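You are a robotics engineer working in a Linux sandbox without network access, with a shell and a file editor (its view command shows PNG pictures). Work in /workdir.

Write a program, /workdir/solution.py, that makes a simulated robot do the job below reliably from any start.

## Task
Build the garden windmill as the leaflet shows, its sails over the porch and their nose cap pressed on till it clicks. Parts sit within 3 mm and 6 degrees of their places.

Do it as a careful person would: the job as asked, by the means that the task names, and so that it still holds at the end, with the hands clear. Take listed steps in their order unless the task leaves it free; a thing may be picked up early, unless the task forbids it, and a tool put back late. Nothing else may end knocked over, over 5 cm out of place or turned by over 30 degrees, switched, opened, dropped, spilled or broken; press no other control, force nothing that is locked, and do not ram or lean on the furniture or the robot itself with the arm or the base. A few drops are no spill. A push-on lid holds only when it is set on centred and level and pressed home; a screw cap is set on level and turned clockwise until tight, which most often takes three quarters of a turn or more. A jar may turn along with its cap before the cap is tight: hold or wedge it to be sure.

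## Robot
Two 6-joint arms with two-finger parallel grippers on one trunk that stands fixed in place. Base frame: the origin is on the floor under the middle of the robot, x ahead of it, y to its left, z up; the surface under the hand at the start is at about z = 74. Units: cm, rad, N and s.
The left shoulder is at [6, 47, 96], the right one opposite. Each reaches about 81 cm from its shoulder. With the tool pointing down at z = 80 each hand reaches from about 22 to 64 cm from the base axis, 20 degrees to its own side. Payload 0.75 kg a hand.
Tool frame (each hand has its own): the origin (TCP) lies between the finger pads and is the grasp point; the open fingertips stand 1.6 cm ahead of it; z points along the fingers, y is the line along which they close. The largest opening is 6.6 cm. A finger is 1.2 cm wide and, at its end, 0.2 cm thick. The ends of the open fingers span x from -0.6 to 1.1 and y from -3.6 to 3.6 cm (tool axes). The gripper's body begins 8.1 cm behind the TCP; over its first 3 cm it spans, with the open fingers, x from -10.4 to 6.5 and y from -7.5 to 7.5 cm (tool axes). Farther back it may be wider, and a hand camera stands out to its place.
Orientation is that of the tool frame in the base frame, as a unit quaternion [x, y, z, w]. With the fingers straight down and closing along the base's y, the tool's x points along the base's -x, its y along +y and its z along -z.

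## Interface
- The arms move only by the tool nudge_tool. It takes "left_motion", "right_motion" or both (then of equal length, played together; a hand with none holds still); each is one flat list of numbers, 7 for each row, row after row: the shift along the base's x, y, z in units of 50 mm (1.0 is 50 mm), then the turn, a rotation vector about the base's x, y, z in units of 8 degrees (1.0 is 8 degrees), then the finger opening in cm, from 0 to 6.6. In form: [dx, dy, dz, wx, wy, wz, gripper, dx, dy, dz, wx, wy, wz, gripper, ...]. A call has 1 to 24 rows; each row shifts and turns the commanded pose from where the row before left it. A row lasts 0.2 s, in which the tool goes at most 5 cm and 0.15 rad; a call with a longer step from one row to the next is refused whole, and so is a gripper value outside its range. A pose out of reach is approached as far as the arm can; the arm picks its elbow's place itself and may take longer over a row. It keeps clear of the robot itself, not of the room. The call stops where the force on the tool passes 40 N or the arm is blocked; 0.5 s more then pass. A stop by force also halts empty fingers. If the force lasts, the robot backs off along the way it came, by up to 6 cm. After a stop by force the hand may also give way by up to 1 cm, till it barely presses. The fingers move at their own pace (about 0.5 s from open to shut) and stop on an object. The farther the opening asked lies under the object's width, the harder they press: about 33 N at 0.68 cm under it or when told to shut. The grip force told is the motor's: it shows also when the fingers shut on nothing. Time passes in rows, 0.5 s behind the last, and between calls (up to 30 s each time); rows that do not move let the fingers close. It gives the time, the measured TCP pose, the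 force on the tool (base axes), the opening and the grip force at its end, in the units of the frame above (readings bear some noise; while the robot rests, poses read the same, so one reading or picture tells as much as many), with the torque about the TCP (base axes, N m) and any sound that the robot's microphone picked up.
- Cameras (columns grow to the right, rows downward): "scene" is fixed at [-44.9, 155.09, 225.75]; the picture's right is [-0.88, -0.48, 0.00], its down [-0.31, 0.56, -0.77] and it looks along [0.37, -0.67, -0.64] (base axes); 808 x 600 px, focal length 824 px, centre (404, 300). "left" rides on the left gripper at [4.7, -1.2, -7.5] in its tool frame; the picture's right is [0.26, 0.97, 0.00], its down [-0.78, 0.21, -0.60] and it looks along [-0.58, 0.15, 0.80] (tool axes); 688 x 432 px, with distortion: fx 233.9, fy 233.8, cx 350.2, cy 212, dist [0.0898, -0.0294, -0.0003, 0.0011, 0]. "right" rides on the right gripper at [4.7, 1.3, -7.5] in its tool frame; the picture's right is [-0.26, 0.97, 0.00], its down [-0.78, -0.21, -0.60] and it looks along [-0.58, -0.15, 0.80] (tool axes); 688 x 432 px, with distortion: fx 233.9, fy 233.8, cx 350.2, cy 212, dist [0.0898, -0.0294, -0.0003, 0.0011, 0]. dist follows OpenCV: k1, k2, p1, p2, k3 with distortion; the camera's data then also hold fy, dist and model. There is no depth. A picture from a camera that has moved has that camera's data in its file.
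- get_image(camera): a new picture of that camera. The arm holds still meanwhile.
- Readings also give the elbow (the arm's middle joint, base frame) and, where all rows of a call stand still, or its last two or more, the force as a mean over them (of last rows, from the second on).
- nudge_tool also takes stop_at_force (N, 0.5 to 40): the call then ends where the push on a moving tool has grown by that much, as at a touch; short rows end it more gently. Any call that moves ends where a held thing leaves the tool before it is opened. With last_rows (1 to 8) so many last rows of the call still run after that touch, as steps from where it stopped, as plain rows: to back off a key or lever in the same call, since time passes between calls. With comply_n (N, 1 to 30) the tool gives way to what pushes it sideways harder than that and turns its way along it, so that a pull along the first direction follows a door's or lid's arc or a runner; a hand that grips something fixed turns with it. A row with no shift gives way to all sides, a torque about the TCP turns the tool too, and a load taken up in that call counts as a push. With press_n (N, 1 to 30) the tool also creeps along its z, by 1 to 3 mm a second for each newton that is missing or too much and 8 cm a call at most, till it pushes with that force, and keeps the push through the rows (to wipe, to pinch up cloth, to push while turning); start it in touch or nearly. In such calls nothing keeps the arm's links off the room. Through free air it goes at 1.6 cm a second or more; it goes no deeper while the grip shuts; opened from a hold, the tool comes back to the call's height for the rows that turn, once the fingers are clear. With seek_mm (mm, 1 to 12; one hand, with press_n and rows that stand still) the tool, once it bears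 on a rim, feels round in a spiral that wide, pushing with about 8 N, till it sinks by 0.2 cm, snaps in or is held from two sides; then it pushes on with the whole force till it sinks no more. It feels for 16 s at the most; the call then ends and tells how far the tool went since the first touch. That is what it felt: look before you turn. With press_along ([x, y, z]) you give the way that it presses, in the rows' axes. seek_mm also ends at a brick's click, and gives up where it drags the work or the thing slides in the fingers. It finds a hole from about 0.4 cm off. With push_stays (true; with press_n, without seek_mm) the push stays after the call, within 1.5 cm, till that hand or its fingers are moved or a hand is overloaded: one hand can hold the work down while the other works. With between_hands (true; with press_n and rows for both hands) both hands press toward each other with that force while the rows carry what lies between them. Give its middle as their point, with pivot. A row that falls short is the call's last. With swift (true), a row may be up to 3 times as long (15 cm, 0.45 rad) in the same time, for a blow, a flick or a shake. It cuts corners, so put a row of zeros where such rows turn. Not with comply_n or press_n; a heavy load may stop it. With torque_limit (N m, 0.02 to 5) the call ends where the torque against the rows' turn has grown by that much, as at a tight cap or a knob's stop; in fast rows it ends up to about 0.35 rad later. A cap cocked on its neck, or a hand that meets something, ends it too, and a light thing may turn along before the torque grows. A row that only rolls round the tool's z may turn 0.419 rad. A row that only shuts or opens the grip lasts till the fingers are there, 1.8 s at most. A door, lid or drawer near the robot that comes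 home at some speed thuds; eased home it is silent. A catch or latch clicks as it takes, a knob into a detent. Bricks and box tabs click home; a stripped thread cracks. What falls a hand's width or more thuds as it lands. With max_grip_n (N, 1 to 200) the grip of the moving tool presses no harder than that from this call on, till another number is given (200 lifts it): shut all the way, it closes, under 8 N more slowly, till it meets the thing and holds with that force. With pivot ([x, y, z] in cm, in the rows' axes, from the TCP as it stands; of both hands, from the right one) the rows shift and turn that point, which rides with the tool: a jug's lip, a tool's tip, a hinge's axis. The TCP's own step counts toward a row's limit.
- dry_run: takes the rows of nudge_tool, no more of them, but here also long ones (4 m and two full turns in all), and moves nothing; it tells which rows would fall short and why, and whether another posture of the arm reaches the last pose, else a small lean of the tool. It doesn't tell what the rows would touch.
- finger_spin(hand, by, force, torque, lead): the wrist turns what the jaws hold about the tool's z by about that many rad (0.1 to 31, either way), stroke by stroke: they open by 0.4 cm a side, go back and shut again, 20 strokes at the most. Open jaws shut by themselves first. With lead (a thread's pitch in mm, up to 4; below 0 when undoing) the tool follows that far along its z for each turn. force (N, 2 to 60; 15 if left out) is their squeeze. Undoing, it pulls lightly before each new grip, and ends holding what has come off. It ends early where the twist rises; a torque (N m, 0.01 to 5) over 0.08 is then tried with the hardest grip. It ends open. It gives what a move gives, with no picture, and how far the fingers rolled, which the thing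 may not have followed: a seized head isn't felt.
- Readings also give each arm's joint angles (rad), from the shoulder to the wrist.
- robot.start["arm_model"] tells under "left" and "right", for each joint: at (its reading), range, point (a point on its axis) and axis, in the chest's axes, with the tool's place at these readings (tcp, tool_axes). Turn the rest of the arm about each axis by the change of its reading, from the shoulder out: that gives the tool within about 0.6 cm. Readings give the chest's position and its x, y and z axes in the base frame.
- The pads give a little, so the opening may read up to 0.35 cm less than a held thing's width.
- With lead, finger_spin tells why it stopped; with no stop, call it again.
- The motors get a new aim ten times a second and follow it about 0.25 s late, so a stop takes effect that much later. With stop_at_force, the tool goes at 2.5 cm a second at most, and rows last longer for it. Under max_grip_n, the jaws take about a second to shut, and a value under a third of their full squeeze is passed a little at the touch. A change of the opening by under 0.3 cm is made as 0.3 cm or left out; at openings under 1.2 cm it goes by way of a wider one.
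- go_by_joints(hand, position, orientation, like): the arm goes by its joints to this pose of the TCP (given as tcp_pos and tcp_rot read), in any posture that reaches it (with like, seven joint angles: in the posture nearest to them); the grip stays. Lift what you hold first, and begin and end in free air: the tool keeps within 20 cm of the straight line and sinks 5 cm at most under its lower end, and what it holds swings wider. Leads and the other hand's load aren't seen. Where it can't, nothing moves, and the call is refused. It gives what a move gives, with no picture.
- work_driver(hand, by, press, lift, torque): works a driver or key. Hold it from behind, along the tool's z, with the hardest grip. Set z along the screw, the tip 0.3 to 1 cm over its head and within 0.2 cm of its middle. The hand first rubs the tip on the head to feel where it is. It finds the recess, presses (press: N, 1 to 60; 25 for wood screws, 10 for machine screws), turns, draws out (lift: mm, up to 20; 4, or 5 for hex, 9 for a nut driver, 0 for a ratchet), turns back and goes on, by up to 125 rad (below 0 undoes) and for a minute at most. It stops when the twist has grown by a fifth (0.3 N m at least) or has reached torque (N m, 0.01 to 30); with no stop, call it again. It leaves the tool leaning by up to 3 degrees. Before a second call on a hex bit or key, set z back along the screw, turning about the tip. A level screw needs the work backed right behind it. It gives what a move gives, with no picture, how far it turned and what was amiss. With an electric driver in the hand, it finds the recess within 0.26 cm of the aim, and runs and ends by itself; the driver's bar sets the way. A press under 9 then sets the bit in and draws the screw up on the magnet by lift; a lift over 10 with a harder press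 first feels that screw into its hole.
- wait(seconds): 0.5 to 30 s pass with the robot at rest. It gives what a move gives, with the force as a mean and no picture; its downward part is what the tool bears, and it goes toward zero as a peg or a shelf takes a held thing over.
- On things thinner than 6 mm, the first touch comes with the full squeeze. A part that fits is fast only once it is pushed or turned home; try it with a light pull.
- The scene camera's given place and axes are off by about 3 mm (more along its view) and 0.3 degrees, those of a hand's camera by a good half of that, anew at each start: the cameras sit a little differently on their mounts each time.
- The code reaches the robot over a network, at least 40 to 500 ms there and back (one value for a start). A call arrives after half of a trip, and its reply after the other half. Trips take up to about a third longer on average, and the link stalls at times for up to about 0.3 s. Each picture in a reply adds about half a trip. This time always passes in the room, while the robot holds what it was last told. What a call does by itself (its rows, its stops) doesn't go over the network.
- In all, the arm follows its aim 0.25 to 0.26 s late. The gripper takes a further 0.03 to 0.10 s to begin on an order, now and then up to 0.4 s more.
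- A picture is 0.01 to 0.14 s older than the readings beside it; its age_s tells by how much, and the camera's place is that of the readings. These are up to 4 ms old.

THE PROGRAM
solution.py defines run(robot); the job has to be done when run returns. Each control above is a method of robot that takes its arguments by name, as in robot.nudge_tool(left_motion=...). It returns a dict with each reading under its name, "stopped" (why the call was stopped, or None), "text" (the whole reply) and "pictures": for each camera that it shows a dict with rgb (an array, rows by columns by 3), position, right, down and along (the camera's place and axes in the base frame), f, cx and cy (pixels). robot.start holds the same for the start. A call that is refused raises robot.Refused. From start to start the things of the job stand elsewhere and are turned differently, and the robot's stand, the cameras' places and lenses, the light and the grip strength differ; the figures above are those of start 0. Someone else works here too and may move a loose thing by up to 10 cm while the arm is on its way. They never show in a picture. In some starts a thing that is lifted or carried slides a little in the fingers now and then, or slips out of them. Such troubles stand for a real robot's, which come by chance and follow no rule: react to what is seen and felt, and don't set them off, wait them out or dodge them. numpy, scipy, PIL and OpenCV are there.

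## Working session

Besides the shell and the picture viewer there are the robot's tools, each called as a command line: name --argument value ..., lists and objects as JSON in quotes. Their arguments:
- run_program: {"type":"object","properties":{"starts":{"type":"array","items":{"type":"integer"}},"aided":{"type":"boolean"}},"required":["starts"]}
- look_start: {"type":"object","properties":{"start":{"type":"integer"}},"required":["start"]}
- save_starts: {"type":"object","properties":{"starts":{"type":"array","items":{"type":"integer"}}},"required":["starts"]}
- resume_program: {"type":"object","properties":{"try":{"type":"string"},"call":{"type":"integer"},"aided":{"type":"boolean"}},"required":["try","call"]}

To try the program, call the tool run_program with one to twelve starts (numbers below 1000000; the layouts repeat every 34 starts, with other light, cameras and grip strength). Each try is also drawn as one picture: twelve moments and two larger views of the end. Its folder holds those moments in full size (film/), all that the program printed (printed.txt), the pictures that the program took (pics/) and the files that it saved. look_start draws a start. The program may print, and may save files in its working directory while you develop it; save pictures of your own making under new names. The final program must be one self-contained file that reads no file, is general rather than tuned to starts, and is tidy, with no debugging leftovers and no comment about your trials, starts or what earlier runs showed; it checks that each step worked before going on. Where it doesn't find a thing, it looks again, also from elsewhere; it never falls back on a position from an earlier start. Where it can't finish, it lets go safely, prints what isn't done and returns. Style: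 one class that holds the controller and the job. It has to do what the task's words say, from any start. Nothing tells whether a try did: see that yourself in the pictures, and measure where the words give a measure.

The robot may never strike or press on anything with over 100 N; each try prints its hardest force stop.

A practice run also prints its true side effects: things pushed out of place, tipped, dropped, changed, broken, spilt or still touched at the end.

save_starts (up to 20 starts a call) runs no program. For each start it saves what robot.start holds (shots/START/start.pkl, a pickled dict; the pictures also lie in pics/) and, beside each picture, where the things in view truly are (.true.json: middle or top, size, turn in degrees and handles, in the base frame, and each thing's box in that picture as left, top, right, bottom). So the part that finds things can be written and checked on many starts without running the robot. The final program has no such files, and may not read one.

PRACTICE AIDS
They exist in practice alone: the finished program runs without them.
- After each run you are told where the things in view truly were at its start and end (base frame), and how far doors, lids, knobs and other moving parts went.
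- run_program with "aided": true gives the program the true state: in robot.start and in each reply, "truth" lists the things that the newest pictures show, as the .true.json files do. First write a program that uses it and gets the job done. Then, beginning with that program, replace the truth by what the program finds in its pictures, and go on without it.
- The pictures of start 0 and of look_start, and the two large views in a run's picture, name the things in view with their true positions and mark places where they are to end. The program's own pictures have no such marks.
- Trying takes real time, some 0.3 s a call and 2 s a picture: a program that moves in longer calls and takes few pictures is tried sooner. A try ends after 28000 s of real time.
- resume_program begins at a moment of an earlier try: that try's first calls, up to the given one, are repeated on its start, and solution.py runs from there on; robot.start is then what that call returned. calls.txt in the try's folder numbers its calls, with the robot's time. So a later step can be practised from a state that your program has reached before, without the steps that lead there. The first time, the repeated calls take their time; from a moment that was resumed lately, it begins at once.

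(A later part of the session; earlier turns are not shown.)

```bash
cd /workdir && cat src/a_geom.py src/b_models.py src/c_arm.py
```

```text
"""Builds the garden windmill with two arms, guided by the hand cameras.

Every part has a solid model. Its edges are fitted to the pictures, and one Kalman filter turns
the fits into the places of all parts and the true geometry of both arms. Grasps and paths are
planned on the same models. Lengths are in cm, angles in rad, poses are 4 x 4 matrices.
"""
from types import SimpleNamespace as Bag

import cv2
import numpy as np
from numpy.linalg import inv
from scipy.ndimage import distance_transform_edt
from scipy.spatial import ConvexHull
from scipy.spatial.transform import Rotation

DEG = np.pi / 180
X, Y, Z = range(3)
UP = np.array([0.0, 0.0, 1.0])
TABLE = 74.0
HANDS = ("left", "right")


# ---------------------------------------------------------------- poses

def move(x=0.0, y=0.0, z=0.0):
    pose = np.zeros(np.broadcast(x, y, z).shape + (4, 4)) + np.eye(4)
    pose[..., X, 3], pose[..., Y, 3], pose[..., Z, 3] = x, y, z
    return pose


def spin(axis, angle):
    pose = np.zeros(np.shape(angle) + (4, 4)) + np.eye(4)
    a, b = (axis + 1) % 3, (axis + 2) % 3
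    pose[..., a, a] = pose[..., b, b] = np.cos(angle)
    pose[..., b, a] = np.sin(angle)
    pose[..., a, b] = -pose[..., b, a]
    return pose


def upright(x, y, z, yaw):
    return move(x, y, z) @ spin(Z, yaw)


def shifted(pose, by):
    return move(*np.moveaxis(np.asarray(by), -1, 0)) @ pose


def apply(pose, points):
    return np.asarray(points) @ np.swapaxes(pose[..., :3, :3], -1, -2) + pose[..., None, :3, 3]


def place_of(pose):
    return pose[..., :3, 3]


def yaw_of(pose):
    return np.arctan2(pose[..., Y, X], pose[..., X, X])


def twist(step):
    """The pose of a shift and a rotation vector."""
    pose = move(step[..., X], step[..., Y], step[..., Z])
    pose[..., :3, :3] = Rotation.from_rotvec(step[..., 3:]).as_matrix()
    return pose


def untwist(pose):
    return np.concatenate([place_of(pose), Rotation.from_matrix(pose[..., :3, :3]).as_rotvec()], -1)


def adjoint(pose):
    """Carries a small twist from the pose's own axes into the axes that the pose is given in."""
    axes, (x, y, z) = pose[:3, :3], place_of(pose)
    out = np.zeros((6, 6))
    out[:3, :3] = out[3:, 3:] = axes
    out[:3, 3:] = np.array([[0, -z, y], [z, 0, -x], [-y, x, 0]]) @ axes
    return out


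def wrap(angle, period=2 * np.pi):
    return (angle + period / 2) % period - period / 2


def length(vector):
    return np.sqrt(np.square(vector).sum(-1))


def unit(vector):
    return vector / (length(vector)[..., None] + 1e-12)


# ---------------------------------------------------------------- solid models

PAINTS = dict(
    table=(217, 177, 113), green=(96, 130, 93), brick=(235, 140, 100), slab=(188, 180, 152),
    white=(295, 290, 262), pale=(278, 236, 150), thatch=(194, 160, 98), tar=(100, 92, 78),
    red=(250, 95, 70), cream=(255, 243, 197), yellow=(295, 238, 90), rack=(146, 111, 68),
    block=(195, 148, 92), iron=(80, 72, 62), plank=(228, 183, 107), door=(96, 130, 93), hole=(45, 40, 32),
    paper=(330, 330, 310))
SIDE_LIGHT = np.array([0.52, 0.46, 0.39])


def box(x0, x1, y0, y1, z0, z1):
    return np.array([(x, y, z) for x in (x0, x1) for y in (y0, y1) for z in (z0, z1)], float)


def post(width, depth, z0, z1):
    return box(-width / 2, width / 2, -depth / 2, depth / 2, z0, z1)


def lathe(sides, *rings):
    """Corners of a solid with a regular section; each ring is a width across flats and a height."""
    angles = (np.arange(sides) + 0.5) * 2 * np.pi / sides
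    scale = 0.5 / np.cos(np.pi / sides)
    return np.array([(w * scale * np.cos(a), w * scale * np.sin(a), z) for w, z in rings for a in angles])


def prism(outline, y0, y1):
    return np.array([(x, y, z) for y in (y0, y1) for x, z in outline], float)


def around(times, shapes):
    return [(apply(spin(Z, k * 2 * np.pi / times), corners), paint)
            for k in range(times) for corners, paint in shapes]


def mirrored(shapes):
    return [(corners * (side, 1, 1), paint) for side in (1, -1) for corners, paint in shapes]


def solid_set(shapes, spacing):
    """Face planes and points along the edges of a union of convex, painted solids."""
    planes, points, tangents = [], [], []
    for corners, _ in shapes:
        faces = ConvexHull(corners).equations
        faces = faces[np.unique(faces.round(4) + 0.0, axis=0, return_index=True)[1]]
        on_face = (np.abs(corners @ faces[:, :3].T + faces[:, 3]) < 1e-3).astype(int)
        planes.append(faces)
        for a, b in corners[np.argwhere(np.triu(on_face @ on_face.T, 1) >= 2)]:
            count = max(1, round(length(b - a) / spacing))
            points += [a + (b - a) * (k + 0.5) / count for k in range(count)]
            tangents += [unit(b - a)] * count
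    counts = [len(faces) for faces in planes]
    corners = np.vstack([corners for corners, _ in shapes])
    solids = Bag(shapes=shapes, planes=np.vstack(planes), first=np.cumsum([0] + counts[:-1]),
                 owner=np.repeat(np.arange(len(shapes)), counts), corners=corners,
                 low=corners.min(0), high=corners.max(0),
                 paints=np.array([PAINTS[paint] for _, paint in shapes], float))
    outside = distance_to(solids, np.array(points)) > -1e-3
    solids.points, solids.tangents = np.array(points)[outside], np.array(tangents)[outside]
    return solids


def distance_to(solids, points):
    """A lower bound of each point's distance from the solids; below zero inside."""
    heights = points @ solids.planes[:, :3].T + solids.planes[:, 3]
    return np.maximum.reduceat(heights, solids.first, axis=1).min(1)


def model(shapes, key, turns=1, bulk=None, grips=()):
    """A thing: its looks, the paint that gives it away, its symmetry, its bulk and where to hold it."""
    thing = solid_set(shapes, 0.16)
    thing.key, thing.turns, thing.grips, thing.templates = key, turns, grips, {}
    thing.bulk = solid_set([(corners, key) for corners in bulk] if bulk else shapes, 1.2)
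    thing.radius = length(thing.corners[:, :2]).max()
    return thing


def grip(across, width, depth, tilts, at=(0, 0)):
    """Jaws closing at these headings, fingertips down to this height, the tool leaning by these angles."""
    return [Bag(across=a * DEG, width=width, depth=depth, tilt=t * DEG, at=at) for a in across for t in tilts]


BY_X, BY_Y = (90, 270), (0, 180)
LEANS = (0, 10, -10, 20, -20, 30, -30, 40, -40, 50, -50, 60, -60)


def pegged(shapes, height, key, turns, bulk=None):
    peg = post(3, 3, height, height + 1.4)
    return model(shapes + [(peg, "pale")], key, turns, bulk and bulk + [peg],
                 grip(BY_X + BY_Y, 3.0, height + 0.3, LEANS))


def foot_model():
    frame = mirrored([(box(1.37, 1.7, -6.75, -4.7, 1.2, 1.8), "white")])
    frame.append((box(-1.7, 1.7, -7.08, -6.75, 1.2, 1.8), "white"))
    return pegged([(post(15, 15, 0, 1.2), "slab"), (lathe(8, (9.6, 1.2), (9.6, 5.8)), "brick")] + frame,
                  5.8, "brick", 1)


def porch_model():
    return model([(post(2.6, 1.8, 0, 3.2), "white"), (prism([(-1.3, 3.2), (1.3, 3.2), (0, 3.9)], -0.9, 0.9), "red"),
                  (box(-0.75, 0.75, -0.93, -0.8, 0.64, 2.9), "door")], "red", grips=grip(BY_X, 2.6, 2.0, LEANS))


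def deck_model():
    slant = np.tan(np.pi / 8)
    walls = [[(side * r * slant, -r, 0) for side in (1, -1) for r in radii] for radii in ((7.1, 7.4), (8.0, 8.3))]
    end = np.array([(2.75, -7.4, 0), (2.75, -8.0, 0)])
    walls.append(np.vstack([end, apply(spin(Z, np.pi / 4), end * (-1, 1, 1)), [(8 * slant, -8, 0)]]))
    rim = around(8, [(np.vstack([wall + 0.9 * UP, wall + 1.5 * UP]), "green") for wall in walls])
    plinth = lathe(8, (9.2, 0.9), (9.2, 1.8))
    return pegged([(lathe(8, (16.6, 0), (16.6, 0.9)), "plank"), (plinth, "white")] + rim, 1.8, "white", 4,
                  [lathe(8, (16.6, 0), (16.6, 1.5)), plinth])


def railing_model():
    balusters = [(post(0.38, 0.36, 1.05, 2.65) + (0.82 * k, 0, 0), "white") for k in range(-3, 4)]
    return model([(post(5.4, 0.5, 0, 1.05), "white"), (post(5.4, 0.5, 2.65, 3.2), "white")] + balusters,
                 "white", 2, [post(5.4, 0.5, 0, 3.2)],
                 grip(BY_Y, 0.5, 2.7, LEANS[:9]) + grip(BY_X, 5.4, 2.6, LEANS[:9]))


def storey_model(width, height, window_width, window_height):
    body = lathe(8, (width, 0), (width - 1.2, height))
    window = np.array([(x, 0.6 * z / height - width / 2 - y, z) for x, y, z in
                       post(window_width, 0.12, -window_height / 2, window_height / 2) + 0.475 * height * UP])
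    return pegged([(body, "thatch")] + around(4, [(window, "white")]), height, "pale", 4, [body])


def floor_model():
    base = post(5.8, 7.8, 0, 1.8)
    cheeks = [box(0.5, 1.85, -2.07, 2.92, 1.8, 2.6), box(1.1, 1.85, -2.94, -2.07, 1.8, 2.6),
              box(0.5, 1.85, -3.4, -2.94, 1.8, 2.6)]
    return model([(base, "green"), (box(-1.85, 1.85, 2.92, 3.4, 1.8, 2.6), "pale")]
                 + mirrored([(cheek, "pale") for cheek in cheeks]), "green", 1, [base, post(3.7, 6.8, 1.8, 2.6)],
                 grip(BY_X, 3.7, 1.98, LEANS))


def shaft_model():
    pieces = [post(0.8, 1.6, 0, 7.6), post(2, 1.6, 5.0, 5.7), post(0.74, 1.18, 7.6, 8.8),
              post(0.55, 0.87, 8.8, 10.0), lathe(10, (0.46, 10.0), (0.46, 10.7), (0.25, 10.9))]
    return model([(piece, "iron") for piece in pieces], "iron", 2,
                 grips=grip(BY_X, 0.8, 6.6, (40, -40, 50, -50, 60, -60, 70, -70, 80, -80)))


def roof_model():
    def arch(inset):
        return [((2.9 - inset) * np.cos(a), 1.2 + (2.9 - inset) * np.sin(a)) for a in np.linspace(0, np.pi, 13)]

    body = prism([(-2.9, 0), (2.9, 0)] + arch(0), -3.9, 3.9)
    gable = [(prism(arch(0.3), -3.93, -3.8), "pale")] + mirrored([(box(0.45, 1.9, -3.93, -3.8, 0, 1.2), "pale")])
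    holes = [(box(-0.45, 0.45, -3.94, -3.8, 1.2, 1.7), "hole"),
             (prism([(-0.35, 3), (0.35, 3), (-0.35, 4.07), (0.35, 4.07), (0, 4.12)], -0.35, 0.35), "hole")]
    return model([(body, "tar")] + gable + holes, "tar", 1, [body], grip(BY_X, 5.8, 0.5, LEANS))


def sails_model(cloth, hole_x, hole_y):
    arm = [(box(hole_x / 2, 1.4, -1.4, 1.4, 0, 1.2), "green"),
           (box(-hole_x / 2, hole_x / 2, hole_y / 2, 1.4, 0, 1.2), "green"),
           (box(1.4, 11.6, -0.3, 0.3, 0, 0.55), "green"), (box(3.2, 11.6, -3.4, -0.3, 0.1, 0.35), cloth)]
    bulk = [post(2.8, 2.8, 0, 1.2), post(23.2, 0.6, 0, 0.55)] + [corners for corners, _ in around(2, arm[3:])]
    return model(around(2, arm), cloth, 2, bulk, grip(BY_Y, 2.8, 0.25, LEANS[:11]))


def finial_model():
    ball = lathe(10, (0.6, 2.6), (1.05, 2.9), (1.2, 3.2), (1.0, 3.55), (0.35, 3.8))
    return model([(lathe(8, (0.5, 0), (0.5, 1.05)), "red"), (lathe(12, (1.36, 1.05), (1.36, 2.5)), "red"),
                  (ball, "red")], "red", 24, [lathe(8, (1.4, 0), (1.4, 3.8))],
                 grip(range(0, 360, 15), 1.4, 1.45, LEANS[:11]))


def nose_model():
    return model([(lathe(16, (2, 0), (2, 1.55), (1.3, 1.95), (0.3, 2.2)), "yellow")], "yellow", 24,
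                 [lathe(8, (2, 0), (2, 2.2))], grip(range(0, 360, 15), 2.0, 0.5, LEANS[:11]))


RACK_PLACES = [move(x, 3.4 * row - 5.1, 1.0) for row in range(4) for x in (-3.5, 3.5)]
RACK = [(post(14, 12.4, 0, 1.0), "rack")] + [(box(-6.75, 6.75, y + 0.31 * side, y + 0.67 * side, 1.0, 1.7), "rack")
                                             for y in (-5.1, -1.7, 1.7, 5.1) for side in (1, -1)]
BLOCK = [(post(6, 5, 0, 3.2), "block"), (box(-3, 3, -7.5, -2.5, 0, 2), "block"),
         (box(-0.35, 0.35, -5.85, -5.15, 1.9, 2.01), "hole")]
BOARD = apply(spin(X, -29 * DEG), post(42, 0.02, 0, 30.2))
MODELS = dict(
    foot=foot_model(), porch=porch_model(), deck=deck_model(), railing=railing_model(),
    large=storey_model(9.2, 4.4, 1.37, 1.55), medium=storey_model(8.0, 4.2, 1.21, 1.33),
    small=storey_model(6.8, 4.0, 1.06, 1.11), floor=floor_model(), shaft=shaft_model(), roof=roof_model(),
    cream=sails_model("cream", 0.85, 1.27), red=sails_model("red", 0.96, 0.66),
    finial=finial_model(), nose=nose_model(), rack=model(RACK, "rack", 2, [post(14, 12.4, 0, 1.7)]),
    block=model(BLOCK, "block"),
    leaflet=model([(BOARD, "paper")], "paper", 1, [np.vstack([BOARD, BOARD * (1, 1, 0)])]))
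MODELS["full rack"] = model(RACK + [(apply(at, post(5.4, 0.5, 0, 3.2)), "white") for at in RACK_PLACES], "white", 2)
MODELS["full block"] = model(BLOCK + [(corners + 0.6 * UP, paint) for corners, paint in MODELS["shaft"].shapes], "iron")


# ---------------------------------------------------------------- the arm

SHOULDERS = dict(left=move(6, 47, 96), right=move(6, -47, 96))
JOINT_SIGNS = dict(left=np.array([-1, 1, 1, -1, 1, -1]), right=np.ones(6))
JOINT_AXES = (Z, Y, Y, Z, Y, Z)
LINKS = (move(), move(), move(5.955, 0, 30), move(z=30), move(), move(z=19.97))
JOINT_LOW = np.array([-2.0, -0.9, 0.45, -2.95, 0.28, -2.95])
JOINT_HIGH = np.array([2.0, 1.2, 2.75, 2.95, 2.0, 2.95])
PAD = move(0.4, 0, 1.25)
WIDEST = 6.6


def joint_frames(joints):
    """The frame behind each joint, from the shoulder; the last is the tool's."""
    frames = [np.eye(4)]
    for j in range(6):
        frames.append(frames[-1] @ LINKS[j] @ spin(JOINT_AXES[j], joints[..., j]))
    return frames[1:]


def solve_joints(pose):
    """Joint angles for tool poses given from the shoulder; out of reach, the arm comes out straight."""
    x, y, z = np.moveaxis(place_of(pose) - 19.97 * pose[..., :3, Z], -1, 0)
    upper, crook = np.hypot(5.955, 30), np.arctan2(5.955, 30)
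    bend = np.arccos(np.clip((x * x + y * y + z * z - upper ** 2 - 900) / (60 * upper), -1, 1))
    waist = np.arctan2(y, x)
    lift = np.arctan2(np.hypot(x, y), z) - np.arctan2(30 * np.sin(bend), upper + 30 * np.cos(bend)) - crook
    wrist = spin(Y, -lift - bend - crook) @ spin(Z, -waist) @ pose
    return np.stack([waist, lift, bend + crook, np.arctan2(wrist[..., Y, Z], wrist[..., X, Z]),
                     np.arccos(np.clip(wrist[..., Z, Z], -1, 1)), np.arctan2(wrist[..., Z, Y], -wrist[..., Z, X])], -1)


def joint_room(joints):
    """How far the joint nearest to an end of its working range is from it."""
    return np.minimum(joints - JOINT_LOW, JOINT_HIGH - joints).min(-1)


def joint_play(joints):
    """How far gravity draws each joint from its aim, and how far friction lets it rest to either side."""
    frames = joint_frames(joints)
    elbow, wrist = place_of(frames[2]), place_of(frames[3])
    hand = place_of(frames[5] @ move(-1.5, 0, -10.5)) - wrist
    weight = 0.081 * elbow + 0.119 * wrist + 0.074 * hand
    shoulder, roll, pitch = ((np.cross(lever, -UP) * frames[j][..., :3, JOINT_AXES[j]]).sum(-1)
                             for j, lever in ((1, weight), (3, 0.074 * hand), (4, 0.074 * hand)))
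    sag = np.stack(np.broadcast_arrays(0, 3 + 2.95 * shoulder, 6.5, 9 * roll, 6 * pitch, 0), -1)
    play = np.stack(np.broadcast_arrays(3.2, 10.3 + 1.5 * shoulder, 8.5, 4, 4, 4), -1)
    return sag / 1000, play / 1000


FINGER = np.array([(x, 0.11 * (1.4 - z) + outer * thickness, z) for outer in (0, 1) for x, z, thickness in (
    (-0.1, 1.55, 0.25), (0.92, 1.55, 0.25), (2.3, -5.2, 2.1), (-2.6, -5.2, 2.1))])
KNUCKLE = prism([(1.9, -3.6), (2.8, -4.8), (2.8, -5.5), (2.2, -7.3), (-2.2, -7.3), (-2.7, -5.3)], 0.65, 3.0)
FINGER_POINTS = np.vstack([FINGER, solid_set([(FINGER, "iron")], 0.7).points, KNUCKLE])
HAND_BALLS = np.array(
    [(0, y, -9.9, 2.0) for y in (-5.8, -3, 0, 3, 5.8)] + [(5.0, y, -8.6, 1.7) for y in (-1.2, 1.2)]
    + [(3, 0, -10.5, 2.2), (-4.5, 0, -12.5, 2.6)] + [(-8, y, z, 2.7) for y in (-1, 1) for z in (-10.6, -13)]
    + [(0, 0, z, 3.6) for z in (-13, -16.5, -20)])
FOREARM_BALLS = np.array([(0, 0, z, 3.6) for z in np.arange(-30, 0, 4.3)])


def jaw_points(points, opening):
    return np.vstack([(points + (0, opening / 2, 0)) * (1, side, 1) for side in (1, -1)])


def hand_balls(opening):
    """Centres and radii of balls that stand for the gripper, in the tool's axes."""
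    fingers = jaw_points(FINGER_POINTS, opening)
    return np.vstack([np.c_[fingers, np.zeros(len(fingers))], HAND_BALLS])
```

```bash
cd /workdir && cat src/d_vision.py
```

```text
# ---------------------------------------------------------------- pictures

SIGHTS = np.array([(np.sin(lean) * np.cos(a), np.sin(lean) * np.sin(a), np.cos(lean))
                   for lean, count in ((0, 1), (22 * DEG, 8), (42 * DEG, 12), (60 * DEG, 16))
                   for a in np.arange(count) * 2 * np.pi / count])


def tones(rgb):
    """Brightness and two colour differences, scaled for finding edges."""
    r, g, b = rgb[..., 0], rgb[..., 1], rgb[..., 2]
    total = r + g + b + 60
    return np.stack([total / 520, 3.5 * (r - g) / total, 1.6 * (r + g - 2 * b) / total], -1)


def project(view, points):
    return points[..., :2] / np.maximum(points[..., 2:], 1e-3) * view.f + view.centre


def rays_of(view, pixels):
    return np.c_[(pixels - view.centre) / view.f, np.ones(len(pixels))]


def on_level(view, pixels, height):
    """Where the rays through these pixels meet a level plane."""
    rays, eye = rays_of(view, pixels) @ view.pose[:3, :3].T, place_of(view.pose)
    return eye + rays * ((height - eye[Z]) / np.minimum(rays[:, Z], -1e-3))[:, None]


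def table_outline(views):
    """Half-planes (a, b, c) of the table top: a x + b y + c is below zero on it."""
    grid = np.stack(np.meshgrid(np.arange(10.0, 88), np.arange(-85.0, 85), [TABLE]), -1)[:, :, 0]
    wood, seen = 0, 0.01
    for view in views:
        pixels = project(view, apply(inv(view.pose), grid))
        wood, seen = wood + lookup(np.sqrt(view.wood) * view.free, pixels), seen + lookup(view.free, pixels)
    top = cv2.morphologyEx((wood / seen > 0.5).astype(np.uint8), cv2.MORPH_OPEN, np.ones((5, 5)))
    patches = cv2.connectedComponents(cv2.morphologyEx(top, cv2.MORPH_CLOSE, np.ones((7, 7))))[1] * top
    return ConvexHull(grid[patches == np.bincount(patches[top > 0]).argmax()][:, :2]).equations


def ahead(points):
    """Whether points lie where the table roughly is."""
    return (points[..., X] > 19) & (points[..., X] < 88) & (np.abs(points[..., Y]) < 68)


def lookup(image, pixels):
    flat = np.clip(pixels, -9, 9999).astype(np.float32).reshape(len(pixels), -1, 2)
    return cv2.remap(image, flat, None, cv2.INTER_LINEAR).reshape(pixels.shape[:-1] + image.shape[2:])


def blank_out(view, mask, corners, margin):
    """Strikes a convex solid, given in the camera's axes, from a mask."""
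    front, back = corners[corners[:, Z] >= 0.3], corners[corners[:, Z] < 0.3][:, None]
    if len(front):
        cut = back + (front - back) * ((0.3 - back[..., Z]) / (front[:, Z] - back[..., Z]))[..., None]
        hull = cv2.convexHull(project(view, np.vstack([front, cut.reshape(-1, 3)])).round().astype(np.int32))
        cv2.fillConvexPoly(mask, hull, 0)
        cv2.polylines(mask, [hull], True, 0, 2 * margin + 1)


def camera_pose(picture):
    pose = move(*picture["position"])
    pose[:3, :3] = Rotation.from_matrix(np.array([picture[k] for k in ("right", "down", "along")]).T).as_matrix()
    return pose


def develop(picture):
    """A picture without lens distortion, with its tones and its light as judged by the table top."""
    f, centre = picture["f"], np.array([picture["cx"], picture["cy"]])
    lens, ideal = (np.array([[f, 0, centre[0]], [0, fy, centre[1]], [0, 0, 1]]) for fy in (picture.get("fy", f), f))
    inner = np.pad(np.ones(np.subtract(picture["rgb"].shape[:2], 8), np.uint8), 4)
    rgb, free = (cv2.undistort(image, lens, np.array(picture.get("dist", np.zeros(5))), None, ideal)
                 for image in (np.asarray(picture["rgb"], np.uint8), inner))
    view = Bag(rgb=rgb, f=f, centre=centre, pose=camera_pose(picture), free=free * inner, light=np.ones(3),
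               tone=tones(cv2.GaussianBlur(rgb.astype(np.float32), (0, 0), 0.6)))
    pixels = np.argwhere(free[::8, ::8])[:, ::-1] * 8
    wood = rgb[pixels[:, 1], pixels[:, 0]].astype(float)
    wood = wood[ahead(on_level(view, pixels, TABLE)) & (wood[:, 0] > 90) & (wood[:, 1] > 1.1 * wood[:, 2])]
    if len(wood) > 30:
        view.light = np.percentile(wood, 55, axis=0) / PAINTS["table"]
    view.wood = likeness(view, view.tone, np.array(PAINTS["table"]), np.float32(1))
    return view


def cast(bodies, rays):
    """Depth, paint, normal and body number where each ray first meets a (solids, pose) of the list."""
    hit = Bag(depth=np.full(len(rays), np.inf), paint=np.zeros((len(rays), 3)) + PAINTS["table"],
              normal=np.zeros((len(rays), 3)), body=np.full(len(rays), -1))
    for number, (solids, pose) in enumerate(bodies):
        eye, along = place_of(inv(pose)), rays @ pose[:3, :3] + 1e-12
        a, b = (solids.low - eye) / along, (solids.high - eye) / along
        near = np.flatnonzero(np.minimum(a, b).max(1).clip(0) < np.minimum(np.maximum(a, b).min(1), hit.depth))
        if not len(near):
            continue
        slope = solids.planes[:, :3] @ along[near].T + 1e-12
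        reach = -(solids.planes[:, :3] @ eye + solids.planes[:, 3])[:, None] / slope
        entries = np.where(slope < 0, reach, -np.inf)
        entry = np.maximum.reduceat(entries, solids.first)
        leave = np.minimum.reduceat(np.where(slope > 0, reach, np.inf), solids.first)
        entry[(entry >= leave) | (entry <= 0)] = np.inf
        solid, depth = entry.argmin(0), entry.min(0)
        face = ((entries == depth) & (solids.owner[:, None] == solid)).argmax(0)
        first = depth < hit.depth[near]
        near = near[first]
        hit.depth[near], hit.paint[near], hit.body[near] = depth[first], solids.paints[solid[first]], number
        hit.normal[near] = solids.planes[face[first], :3] @ pose[:3, :3].T
    return hit


def shaded(hit, up):
    """The colours of a cast under light from above, and how much each surface faces that light."""
    facing = np.where(hit.body < 0, 1, np.clip(hit.normal @ up, -0.2, 1))
    return hit.paint * (SIDE_LIGHT + (1 - SIDE_LIGHT) * facing[:, None]), facing


def likeness(view, seen, colours, facing):
    """From 0 to 1: how well the tones seen agree with these colours in the picture's light."""
    due = tones(np.minimum(colours * view.light, 255)).astype(np.float32)
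    slack = (0.32 - 0.14 * facing).astype(np.float32)
    miss = (np.log((seen[..., 0] + 1e-3) / due[..., 0]) / slack) ** 2
    miss += ((seen[..., 1] - due[..., 1]) / (0.06 + 0.25 * np.abs(due[..., 1] - 0.24))) ** 2
    miss += ((seen[..., 2] - due[..., 2]) / (0.07 + 0.15 * np.abs(due[..., 2] - 0.47))) ** 2
    return 1 / (1 + 0.25 * miss) ** 2


def templates(thing, rest):
    """For each line of sight, points on and around a thing that rests so.

    A row holds the point, the thing's colour there or next to it, how much that surface faces the light,
    whether the point is on the thing, and whether it bears the key paint.
    """
    key = rest.round(2).tobytes()
    if key not in thing.templates:
        corners, rows, random = apply(rest, thing.corners), [], np.random.default_rng(0)
        middle = (corners.min(0) + corners.max(0)) / 2
        for sight in SIGHTS:
            eye = move(*(middle + (30 + thing.radius) * sight)) @ spin(Z, np.arctan2(sight[Y], sight[X]))
            eye = eye @ spin(Y, np.arccos(sight[Z]) + np.pi)
            flat = project(Bag(f=1, centre=0), apply(inv(eye), corners))
            step = np.sqrt(np.ptp(flat, axis=0).prod()) / 36
            halo = round(0.012 / step) + 1
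            grid = np.stack(np.meshgrid(*(np.arange(low - 2 * halo * step, high + 2 * halo * step, step)
                                          for low, high in zip(flat.min(0), flat.max(0))), [1.0]), -1)
            hit = cast([(thing, inv(eye) @ rest)], grid.reshape(-1, 3))
            away, nearest = distance_transform_edt(hit.body.reshape(grid.shape[:2]) < 0, return_indices=True)
            away, nearest = away.ravel(), np.ravel_multi_index(nearest, away.shape).ravel()
            used = np.flatnonzero((away == 0) | ((away > halo) & (away <= 2 * halo)))
            colours, facing = shaded(hit, eye[Z, :3])
            _, group, sizes = np.unique(hit.paint[used] @ (1, 1e3, 1e6) + 0.5 * (facing[used] > 0.5),
                                        return_inverse=True, return_counts=True)
            share = np.cumsum(sizes[np.sort(group)] ** -0.5)
            order = np.lexsort((random.random(len(used)), group))
            drawn = used[order[np.searchsorted(share, (np.arange(120) + 0.5) / 120 * share[-1])]]
            source = nearest[drawn]
            rows.append(np.c_[apply(eye, grid.reshape(-1, 3)[drawn] * hit.depth[source, None]), colours[source],
                              facing[source], away[drawn] == 0, (hit.paint[drawn] == PAINTS[thing.key]).all(1)])
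        thing.templates[key] = np.array(rows, np.float32)
    return thing.templates[key]


def match(view, template, spots, stride=1):
    """How much a picture speaks for a thing at each (x, y, yaw); what it doesn't show counts nothing."""
    poses = inv(view.pose) @ upright(spots[:, 0], spots[:, 1], TABLE, spots[:, 2])
    toward_eye = -np.einsum("nij,ni->nj", poses[:, :3, :3], place_of(poses)) - template[0, :, :3].mean(0)
    rows = template[(toward_eye @ SIGHTS.T).argmax(1), ::stride]
    pixels = project(view, apply(poses.astype(np.float32), rows[..., :3]))
    like = likeness(view, lookup(view.tone, pixels), rows[..., 3:6], rows[..., 6])
    ground = lookup(view.ground, pixels)
    vote = 0.6 * (like - ground - 0.02) / (like + ground + 0.02) + 0.4 * (like - ground)
    return (np.where(rows[..., 7] > 0, vote, -np.maximum(vote, 0)) * lookup(view.unclaimed, pixels)).mean(1)


def search(views, thing, rest, random, allowed, keep=4):
    """The likeliest poses of a thing on the table by its colours, each with the pictures that show it best."""
    template = templates(thing, rest)
    marks = template[template[..., 8] > 0]
    typical = marks[marks[:, 6].argsort()[[len(marks) // 3, len(marks) * 5 // 6]]]
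    seeds, scores = [np.zeros((0, 3))], [np.zeros(0)]
    for view in views:
        like = np.maximum(*(likeness(view, view.tone[::2, ::2], mark[3:6], mark[6]) for mark in typical))
        like = (like - view.ground[::2, ::2]) * view.unclaimed[::2, ::2]
        pixels = np.argwhere(like > 0.1)[:, ::-1] * 2
        pixels = pixels[allowed(on_level(view, pixels, TABLE))]
        if not len(pixels):
            continue
        _, cell, crowd = np.unique(pixels // 24 @ (1, 99), return_inverse=True, return_counts=True)
        chance = like[pixels[:, 1] // 2, pixels[:, 0] // 2].astype(float) ** 2 / np.sqrt(crowd[cell])
        count = min(8 * len(pixels), 800 + 3000 // len(views))
        pixels = pixels[random.choice(len(pixels), count, p=chance / chance.sum())]
        mark, yaw = marks[random.integers(len(marks), size=count), None, :3], random.uniform(-np.pi, np.pi, count)
        places = on_level(view, pixels, TABLE + mark[:, 0, Z]) - apply(spin(Z, yaw), mark)[:, 0]
        seeds.append(np.c_[places[:, :2], yaw])
        scores.append(match(view, template, seeds[-1], 3))
    seeds, found = np.vstack(seeds)[np.argsort(-np.concatenate(scores))], []
    spread = np.array([0.5 + 0.15 * thing.radius, 0.5 + 0.15 * thing.radius, 0.12 + 1 / thing.radius])
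    while len(seeds) and len(found) < keep:
        near = length(seeds[:, :2] - seeds[0, :2]) < 2 + 0.6 * thing.radius
        spots, seeds = seeds[near][:6], seeds[~near]
        pose = upright(spots[0, 0], spots[0, 1], TABLE, spots[0, 2])
        shown = np.array([lookup(view.unclaimed, project(view, apply(inv(view.pose) @ pose, template[0, :, :3]))).mean()
                          for view in views])
        nearest = np.argsort(-shown / [length(place_of(view.pose) - place_of(pose)) for view in views])[:3]
        for scale in (1, 0.8, 0.6, 0.4, 0.3, 0.2, 0.12, 0.07):
            tries = np.repeat(spots[:max(1, round(6 * scale))], 20, axis=0)
            tries[1:] += random.normal(size=tries[1:].shape) * spread * scale
            tries = np.vstack([tries, spots[0] + np.outer(np.arange(1, 8), (0, 0, np.pi / 4))])
            score = sum(match(views[k], template, tries) for k in nearest) / (shown[nearest].sum() + 0.3)
            spots = tries[np.argsort(-score)]
        found.append(Bag(score=score.max(), pose=upright(spots[0, 0], spots[0, 1], TABLE, spots[0, 2]) @ rest,
                         views=[views[k] for k in nearest if shown[k] > 0.25]))
    return found


def visible_edges(view, bodies):
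    """The edges of the first body that should show, with the change of tone due across each."""
    thing, pose = bodies[0]
    points, tangents = apply(pose, thing.points), thing.tangents @ pose[:3, :3].T
    flat = points[:, :2] / np.maximum(points[:, 2:], 1e-3)
    along = tangents[:, :2] - flat * tangents[:, 2:]
    span = length(along) * 0.16 * view.f / np.maximum(points[:, Z], 1e-3)
    span *= (points[:, Z] > 2) & (lookup(view.free, project(view, points)) > 0)
    pitch = max(2.5, span.sum() / 900)
    used = np.flatnonzero(np.diff(np.cumsum(span) // pitch, prepend=0))
    points, flat, along = points[used], flat[used], unit(along[used])
    normals = np.c_[-along[:, 1], along[:, 0]]
    hit = cast(bodies, np.c_[np.r_[flat - 2e-4 * normals, flat + 2e-4 * normals], np.ones(2 * len(flat))])
    before, behind = np.split(tones(np.minimum(shaded(hit, view.pose[Z, :3])[0] * view.light, 270)), 2)
    shows = np.abs(np.minimum(*np.split(hit.depth, 2)) - points[:, Z]) < 0.03 + 0.002 * points[:, Z]
    smooth = np.equal(*np.split(hit.paint, 2)).all(1) & (np.multiply(*np.split(hit.normal, 2)).sum(1) > 0.8)
    shows &= (length(behind - before) > 0.1) & ~smooth
    points, normals = points[shows], normals[shows]
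    slope = np.c_[normals, -(normals * flat[shows]).sum(1)] * view.f / points[:, 2:] @ pose[:3, :3]
    return Bag(pixels=project(view, points), normals=normals, step=(behind - before)[shows],
               outer=np.minimum(*np.split(hit.body, 2))[shows] < 0, points=apply(inv(pose), points),
               motion=np.c_[slope, np.cross(apply(inv(pose), points), slope)])


def edge_strength(view, edges, reach):
    """From 0 to 1 at each half pixel across each edge: how much the picture shows that edge there."""
    offsets = np.arange(-reach - 1, reach + 1.1, 0.5)
    line = edges.pixels[:, None] + offsets[:, None] * edges.normals[:, None]
    along = edges.normals[:, None, ::-1] * (1, -1)
    profile = sum(lookup(view.tone, line + side * along) for side in (-0.7, 0.7)) / 2
    change = profile[:, 4:] - profile[:, :-4]
    size = length(change)
    agreement = np.clip((change * unit(edges.step)[:, None]).sum(-1) / (size + 1e-6), 0, 1) ** 2
    size *= np.maximum(agreement, 0.15 * edges.outer[:, None]) * lookup(view.free, line[:, 2:-2])
    return size ** 2 / (size ** 2 + (0.04 + 0.22 * length(edges.step))[:, None] ** 2), size


def rough_fit(view, edges, spread, random):
    """The twist, drawn from this covariance, that lays most edges on edges of the picture."""
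    root = np.linalg.cholesky(spread + 1e-12 * np.eye(6))
    motion = edges.motion @ root
    scatter = np.percentile(length(motion), 80)
    reach = int(min(3.5 * scatter + 2, 36))
    some = slice(None, None, len(motion) // 130 + 1)
    strength = edge_strength(view, Bag(**{key: value[some] for key, value in vars(edges).items()}), reach)[0]
    best, scale, rows = np.zeros((1, 6)), 1.3, np.arange(len(strength))
    while scale * scatter > 0.4:
        blurred = cv2.GaussianBlur(strength, (0, 1), max(0.6 * scale * scatter, 0.5))
        tries = np.vstack([best, best[random.integers(len(best), size=400)] + scale * random.normal(size=(400, 6))])
        columns = np.clip(np.rint(2 * (tries @ motion[some].T + reach)), 0, 4 * reach).astype(int)
        score = blurred[rows, columns].mean(1) * np.exp(-0.006 * np.square(tries).sum(1))
        best, scale = tries[np.argsort(-score)[:6]], 0.6 * scale
    return root @ best[0]


def fine_fit(view, edges, spread, drift):
    """Robust least squares on the edges near by, for a body that has gone `drift` from its prior.

    Gives the further twist, what the picture alone tells of it, and the share of edges found.
    The seventh unknown is how far bright surfaces bleed over dark ones.
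    """
    strength, size = edge_strength(view, edges, 3)
    a, b, c = size[:, :-2], size[:, 1:-1], size[:, 2:]
    peak = (b > a) & (b >= c)
    offsets = np.arange(-2.5, 2.6, 0.5) + 0.25 * (c - a) / np.maximum(2 * b - a - c, 1e-6) * peak
    motion = np.c_[edges.motion, np.tanh(2 * edges.step[:, 0])]
    prior = np.zeros((7, 7))
    prior[:6, :6], prior[6, 6] = inv(spread + 1e-10 * np.eye(6)), 1 / 0.15 ** 2
    step, rows = np.zeros(7), np.arange(len(motion))
    for width in (2.0, 1.4, 1.0, 0.8, 0.8):
        weights = peak * strength[:, 1:-1] / (1 + ((offsets - (motion @ step)[:, None]) / width) ** 2) ** 2
        chosen = weights.argmax(1)
        weighted = motion.T * weights[rows, chosen] * 1.5
        information, pull = weighted @ motion, weighted @ offsets[rows, chosen]
        step = np.linalg.solve(information + prior, pull - prior[:, :6] @ drift)
    share = information[:6, 6] / (information[6, 6] + prior[6, 6])
    return Bag(step=step[:6], information=information[:6, :6] - np.outer(share, information[6, :6]),
               pull=pull[:6] - share * pull[6], weights=weights[rows, chosen], quality=weights.max(1).mean())


def fit_body(view, bodies, spread, random):
    """Fits the first body to the picture; None if too little of it shows."""
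    (thing, pose), drift = bodies[0], np.zeros(6)
    edges = visible_edges(view, bodies)
    for turn in range(5):
        if len(edges.pixels) < 10:
            return None
        if turn == 0 and np.einsum("ij,jk,ik->i", edges.motion, spread, edges.motion).mean() > 1:
            step = rough_fit(view, edges, spread, random)
        else:
            fit = fine_fit(view, edges, spread, drift)
            step = fit.step
            if turn == 4 or np.abs(edges.motion @ step).max() < 1.2:
                fit.pull, fit.step, fit.edges = fit.pull + fit.information @ drift, drift + step, edges
                return fit
        drift = drift + step
        edges = visible_edges(view, [(thing, pose @ twist(drift))] + bodies[1:])


def mismatches(view, scenes, region):
    """How badly each of several scenes, drawn over a part of the picture, agrees with it."""
    outside = np.ones_like(view.free)
    blank_out(view, outside, region, 3)
    x, y, width, height = cv2.boundingRect((view.free > outside).astype(np.uint8))
    if width * height < 30:
        return np.zeros(len(scenes))
    stride = int(np.sqrt(width * height) / 110) + 1
    window = np.s_[y:y + height:stride, x:x + width:stride]
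    used, seen = (view.free > outside)[window], view.tone[window]
    rays, misses = rays_of(view, np.mgrid[window][::-1].reshape(2, -1).T), []
    for bodies in scenes:
        colours = shaded(cast(bodies, rays), view.pose[Z, :3])[0].reshape(seen.shape) * view.light
        miss = np.square(seen - tones(cv2.GaussianBlur(np.minimum(colours, 255), (0, 0), 1.0 / stride))).sum(-1)
        misses.append(stride ** 2 * (miss / (miss + 0.3))[used].sum())
    return np.array(misses)
```

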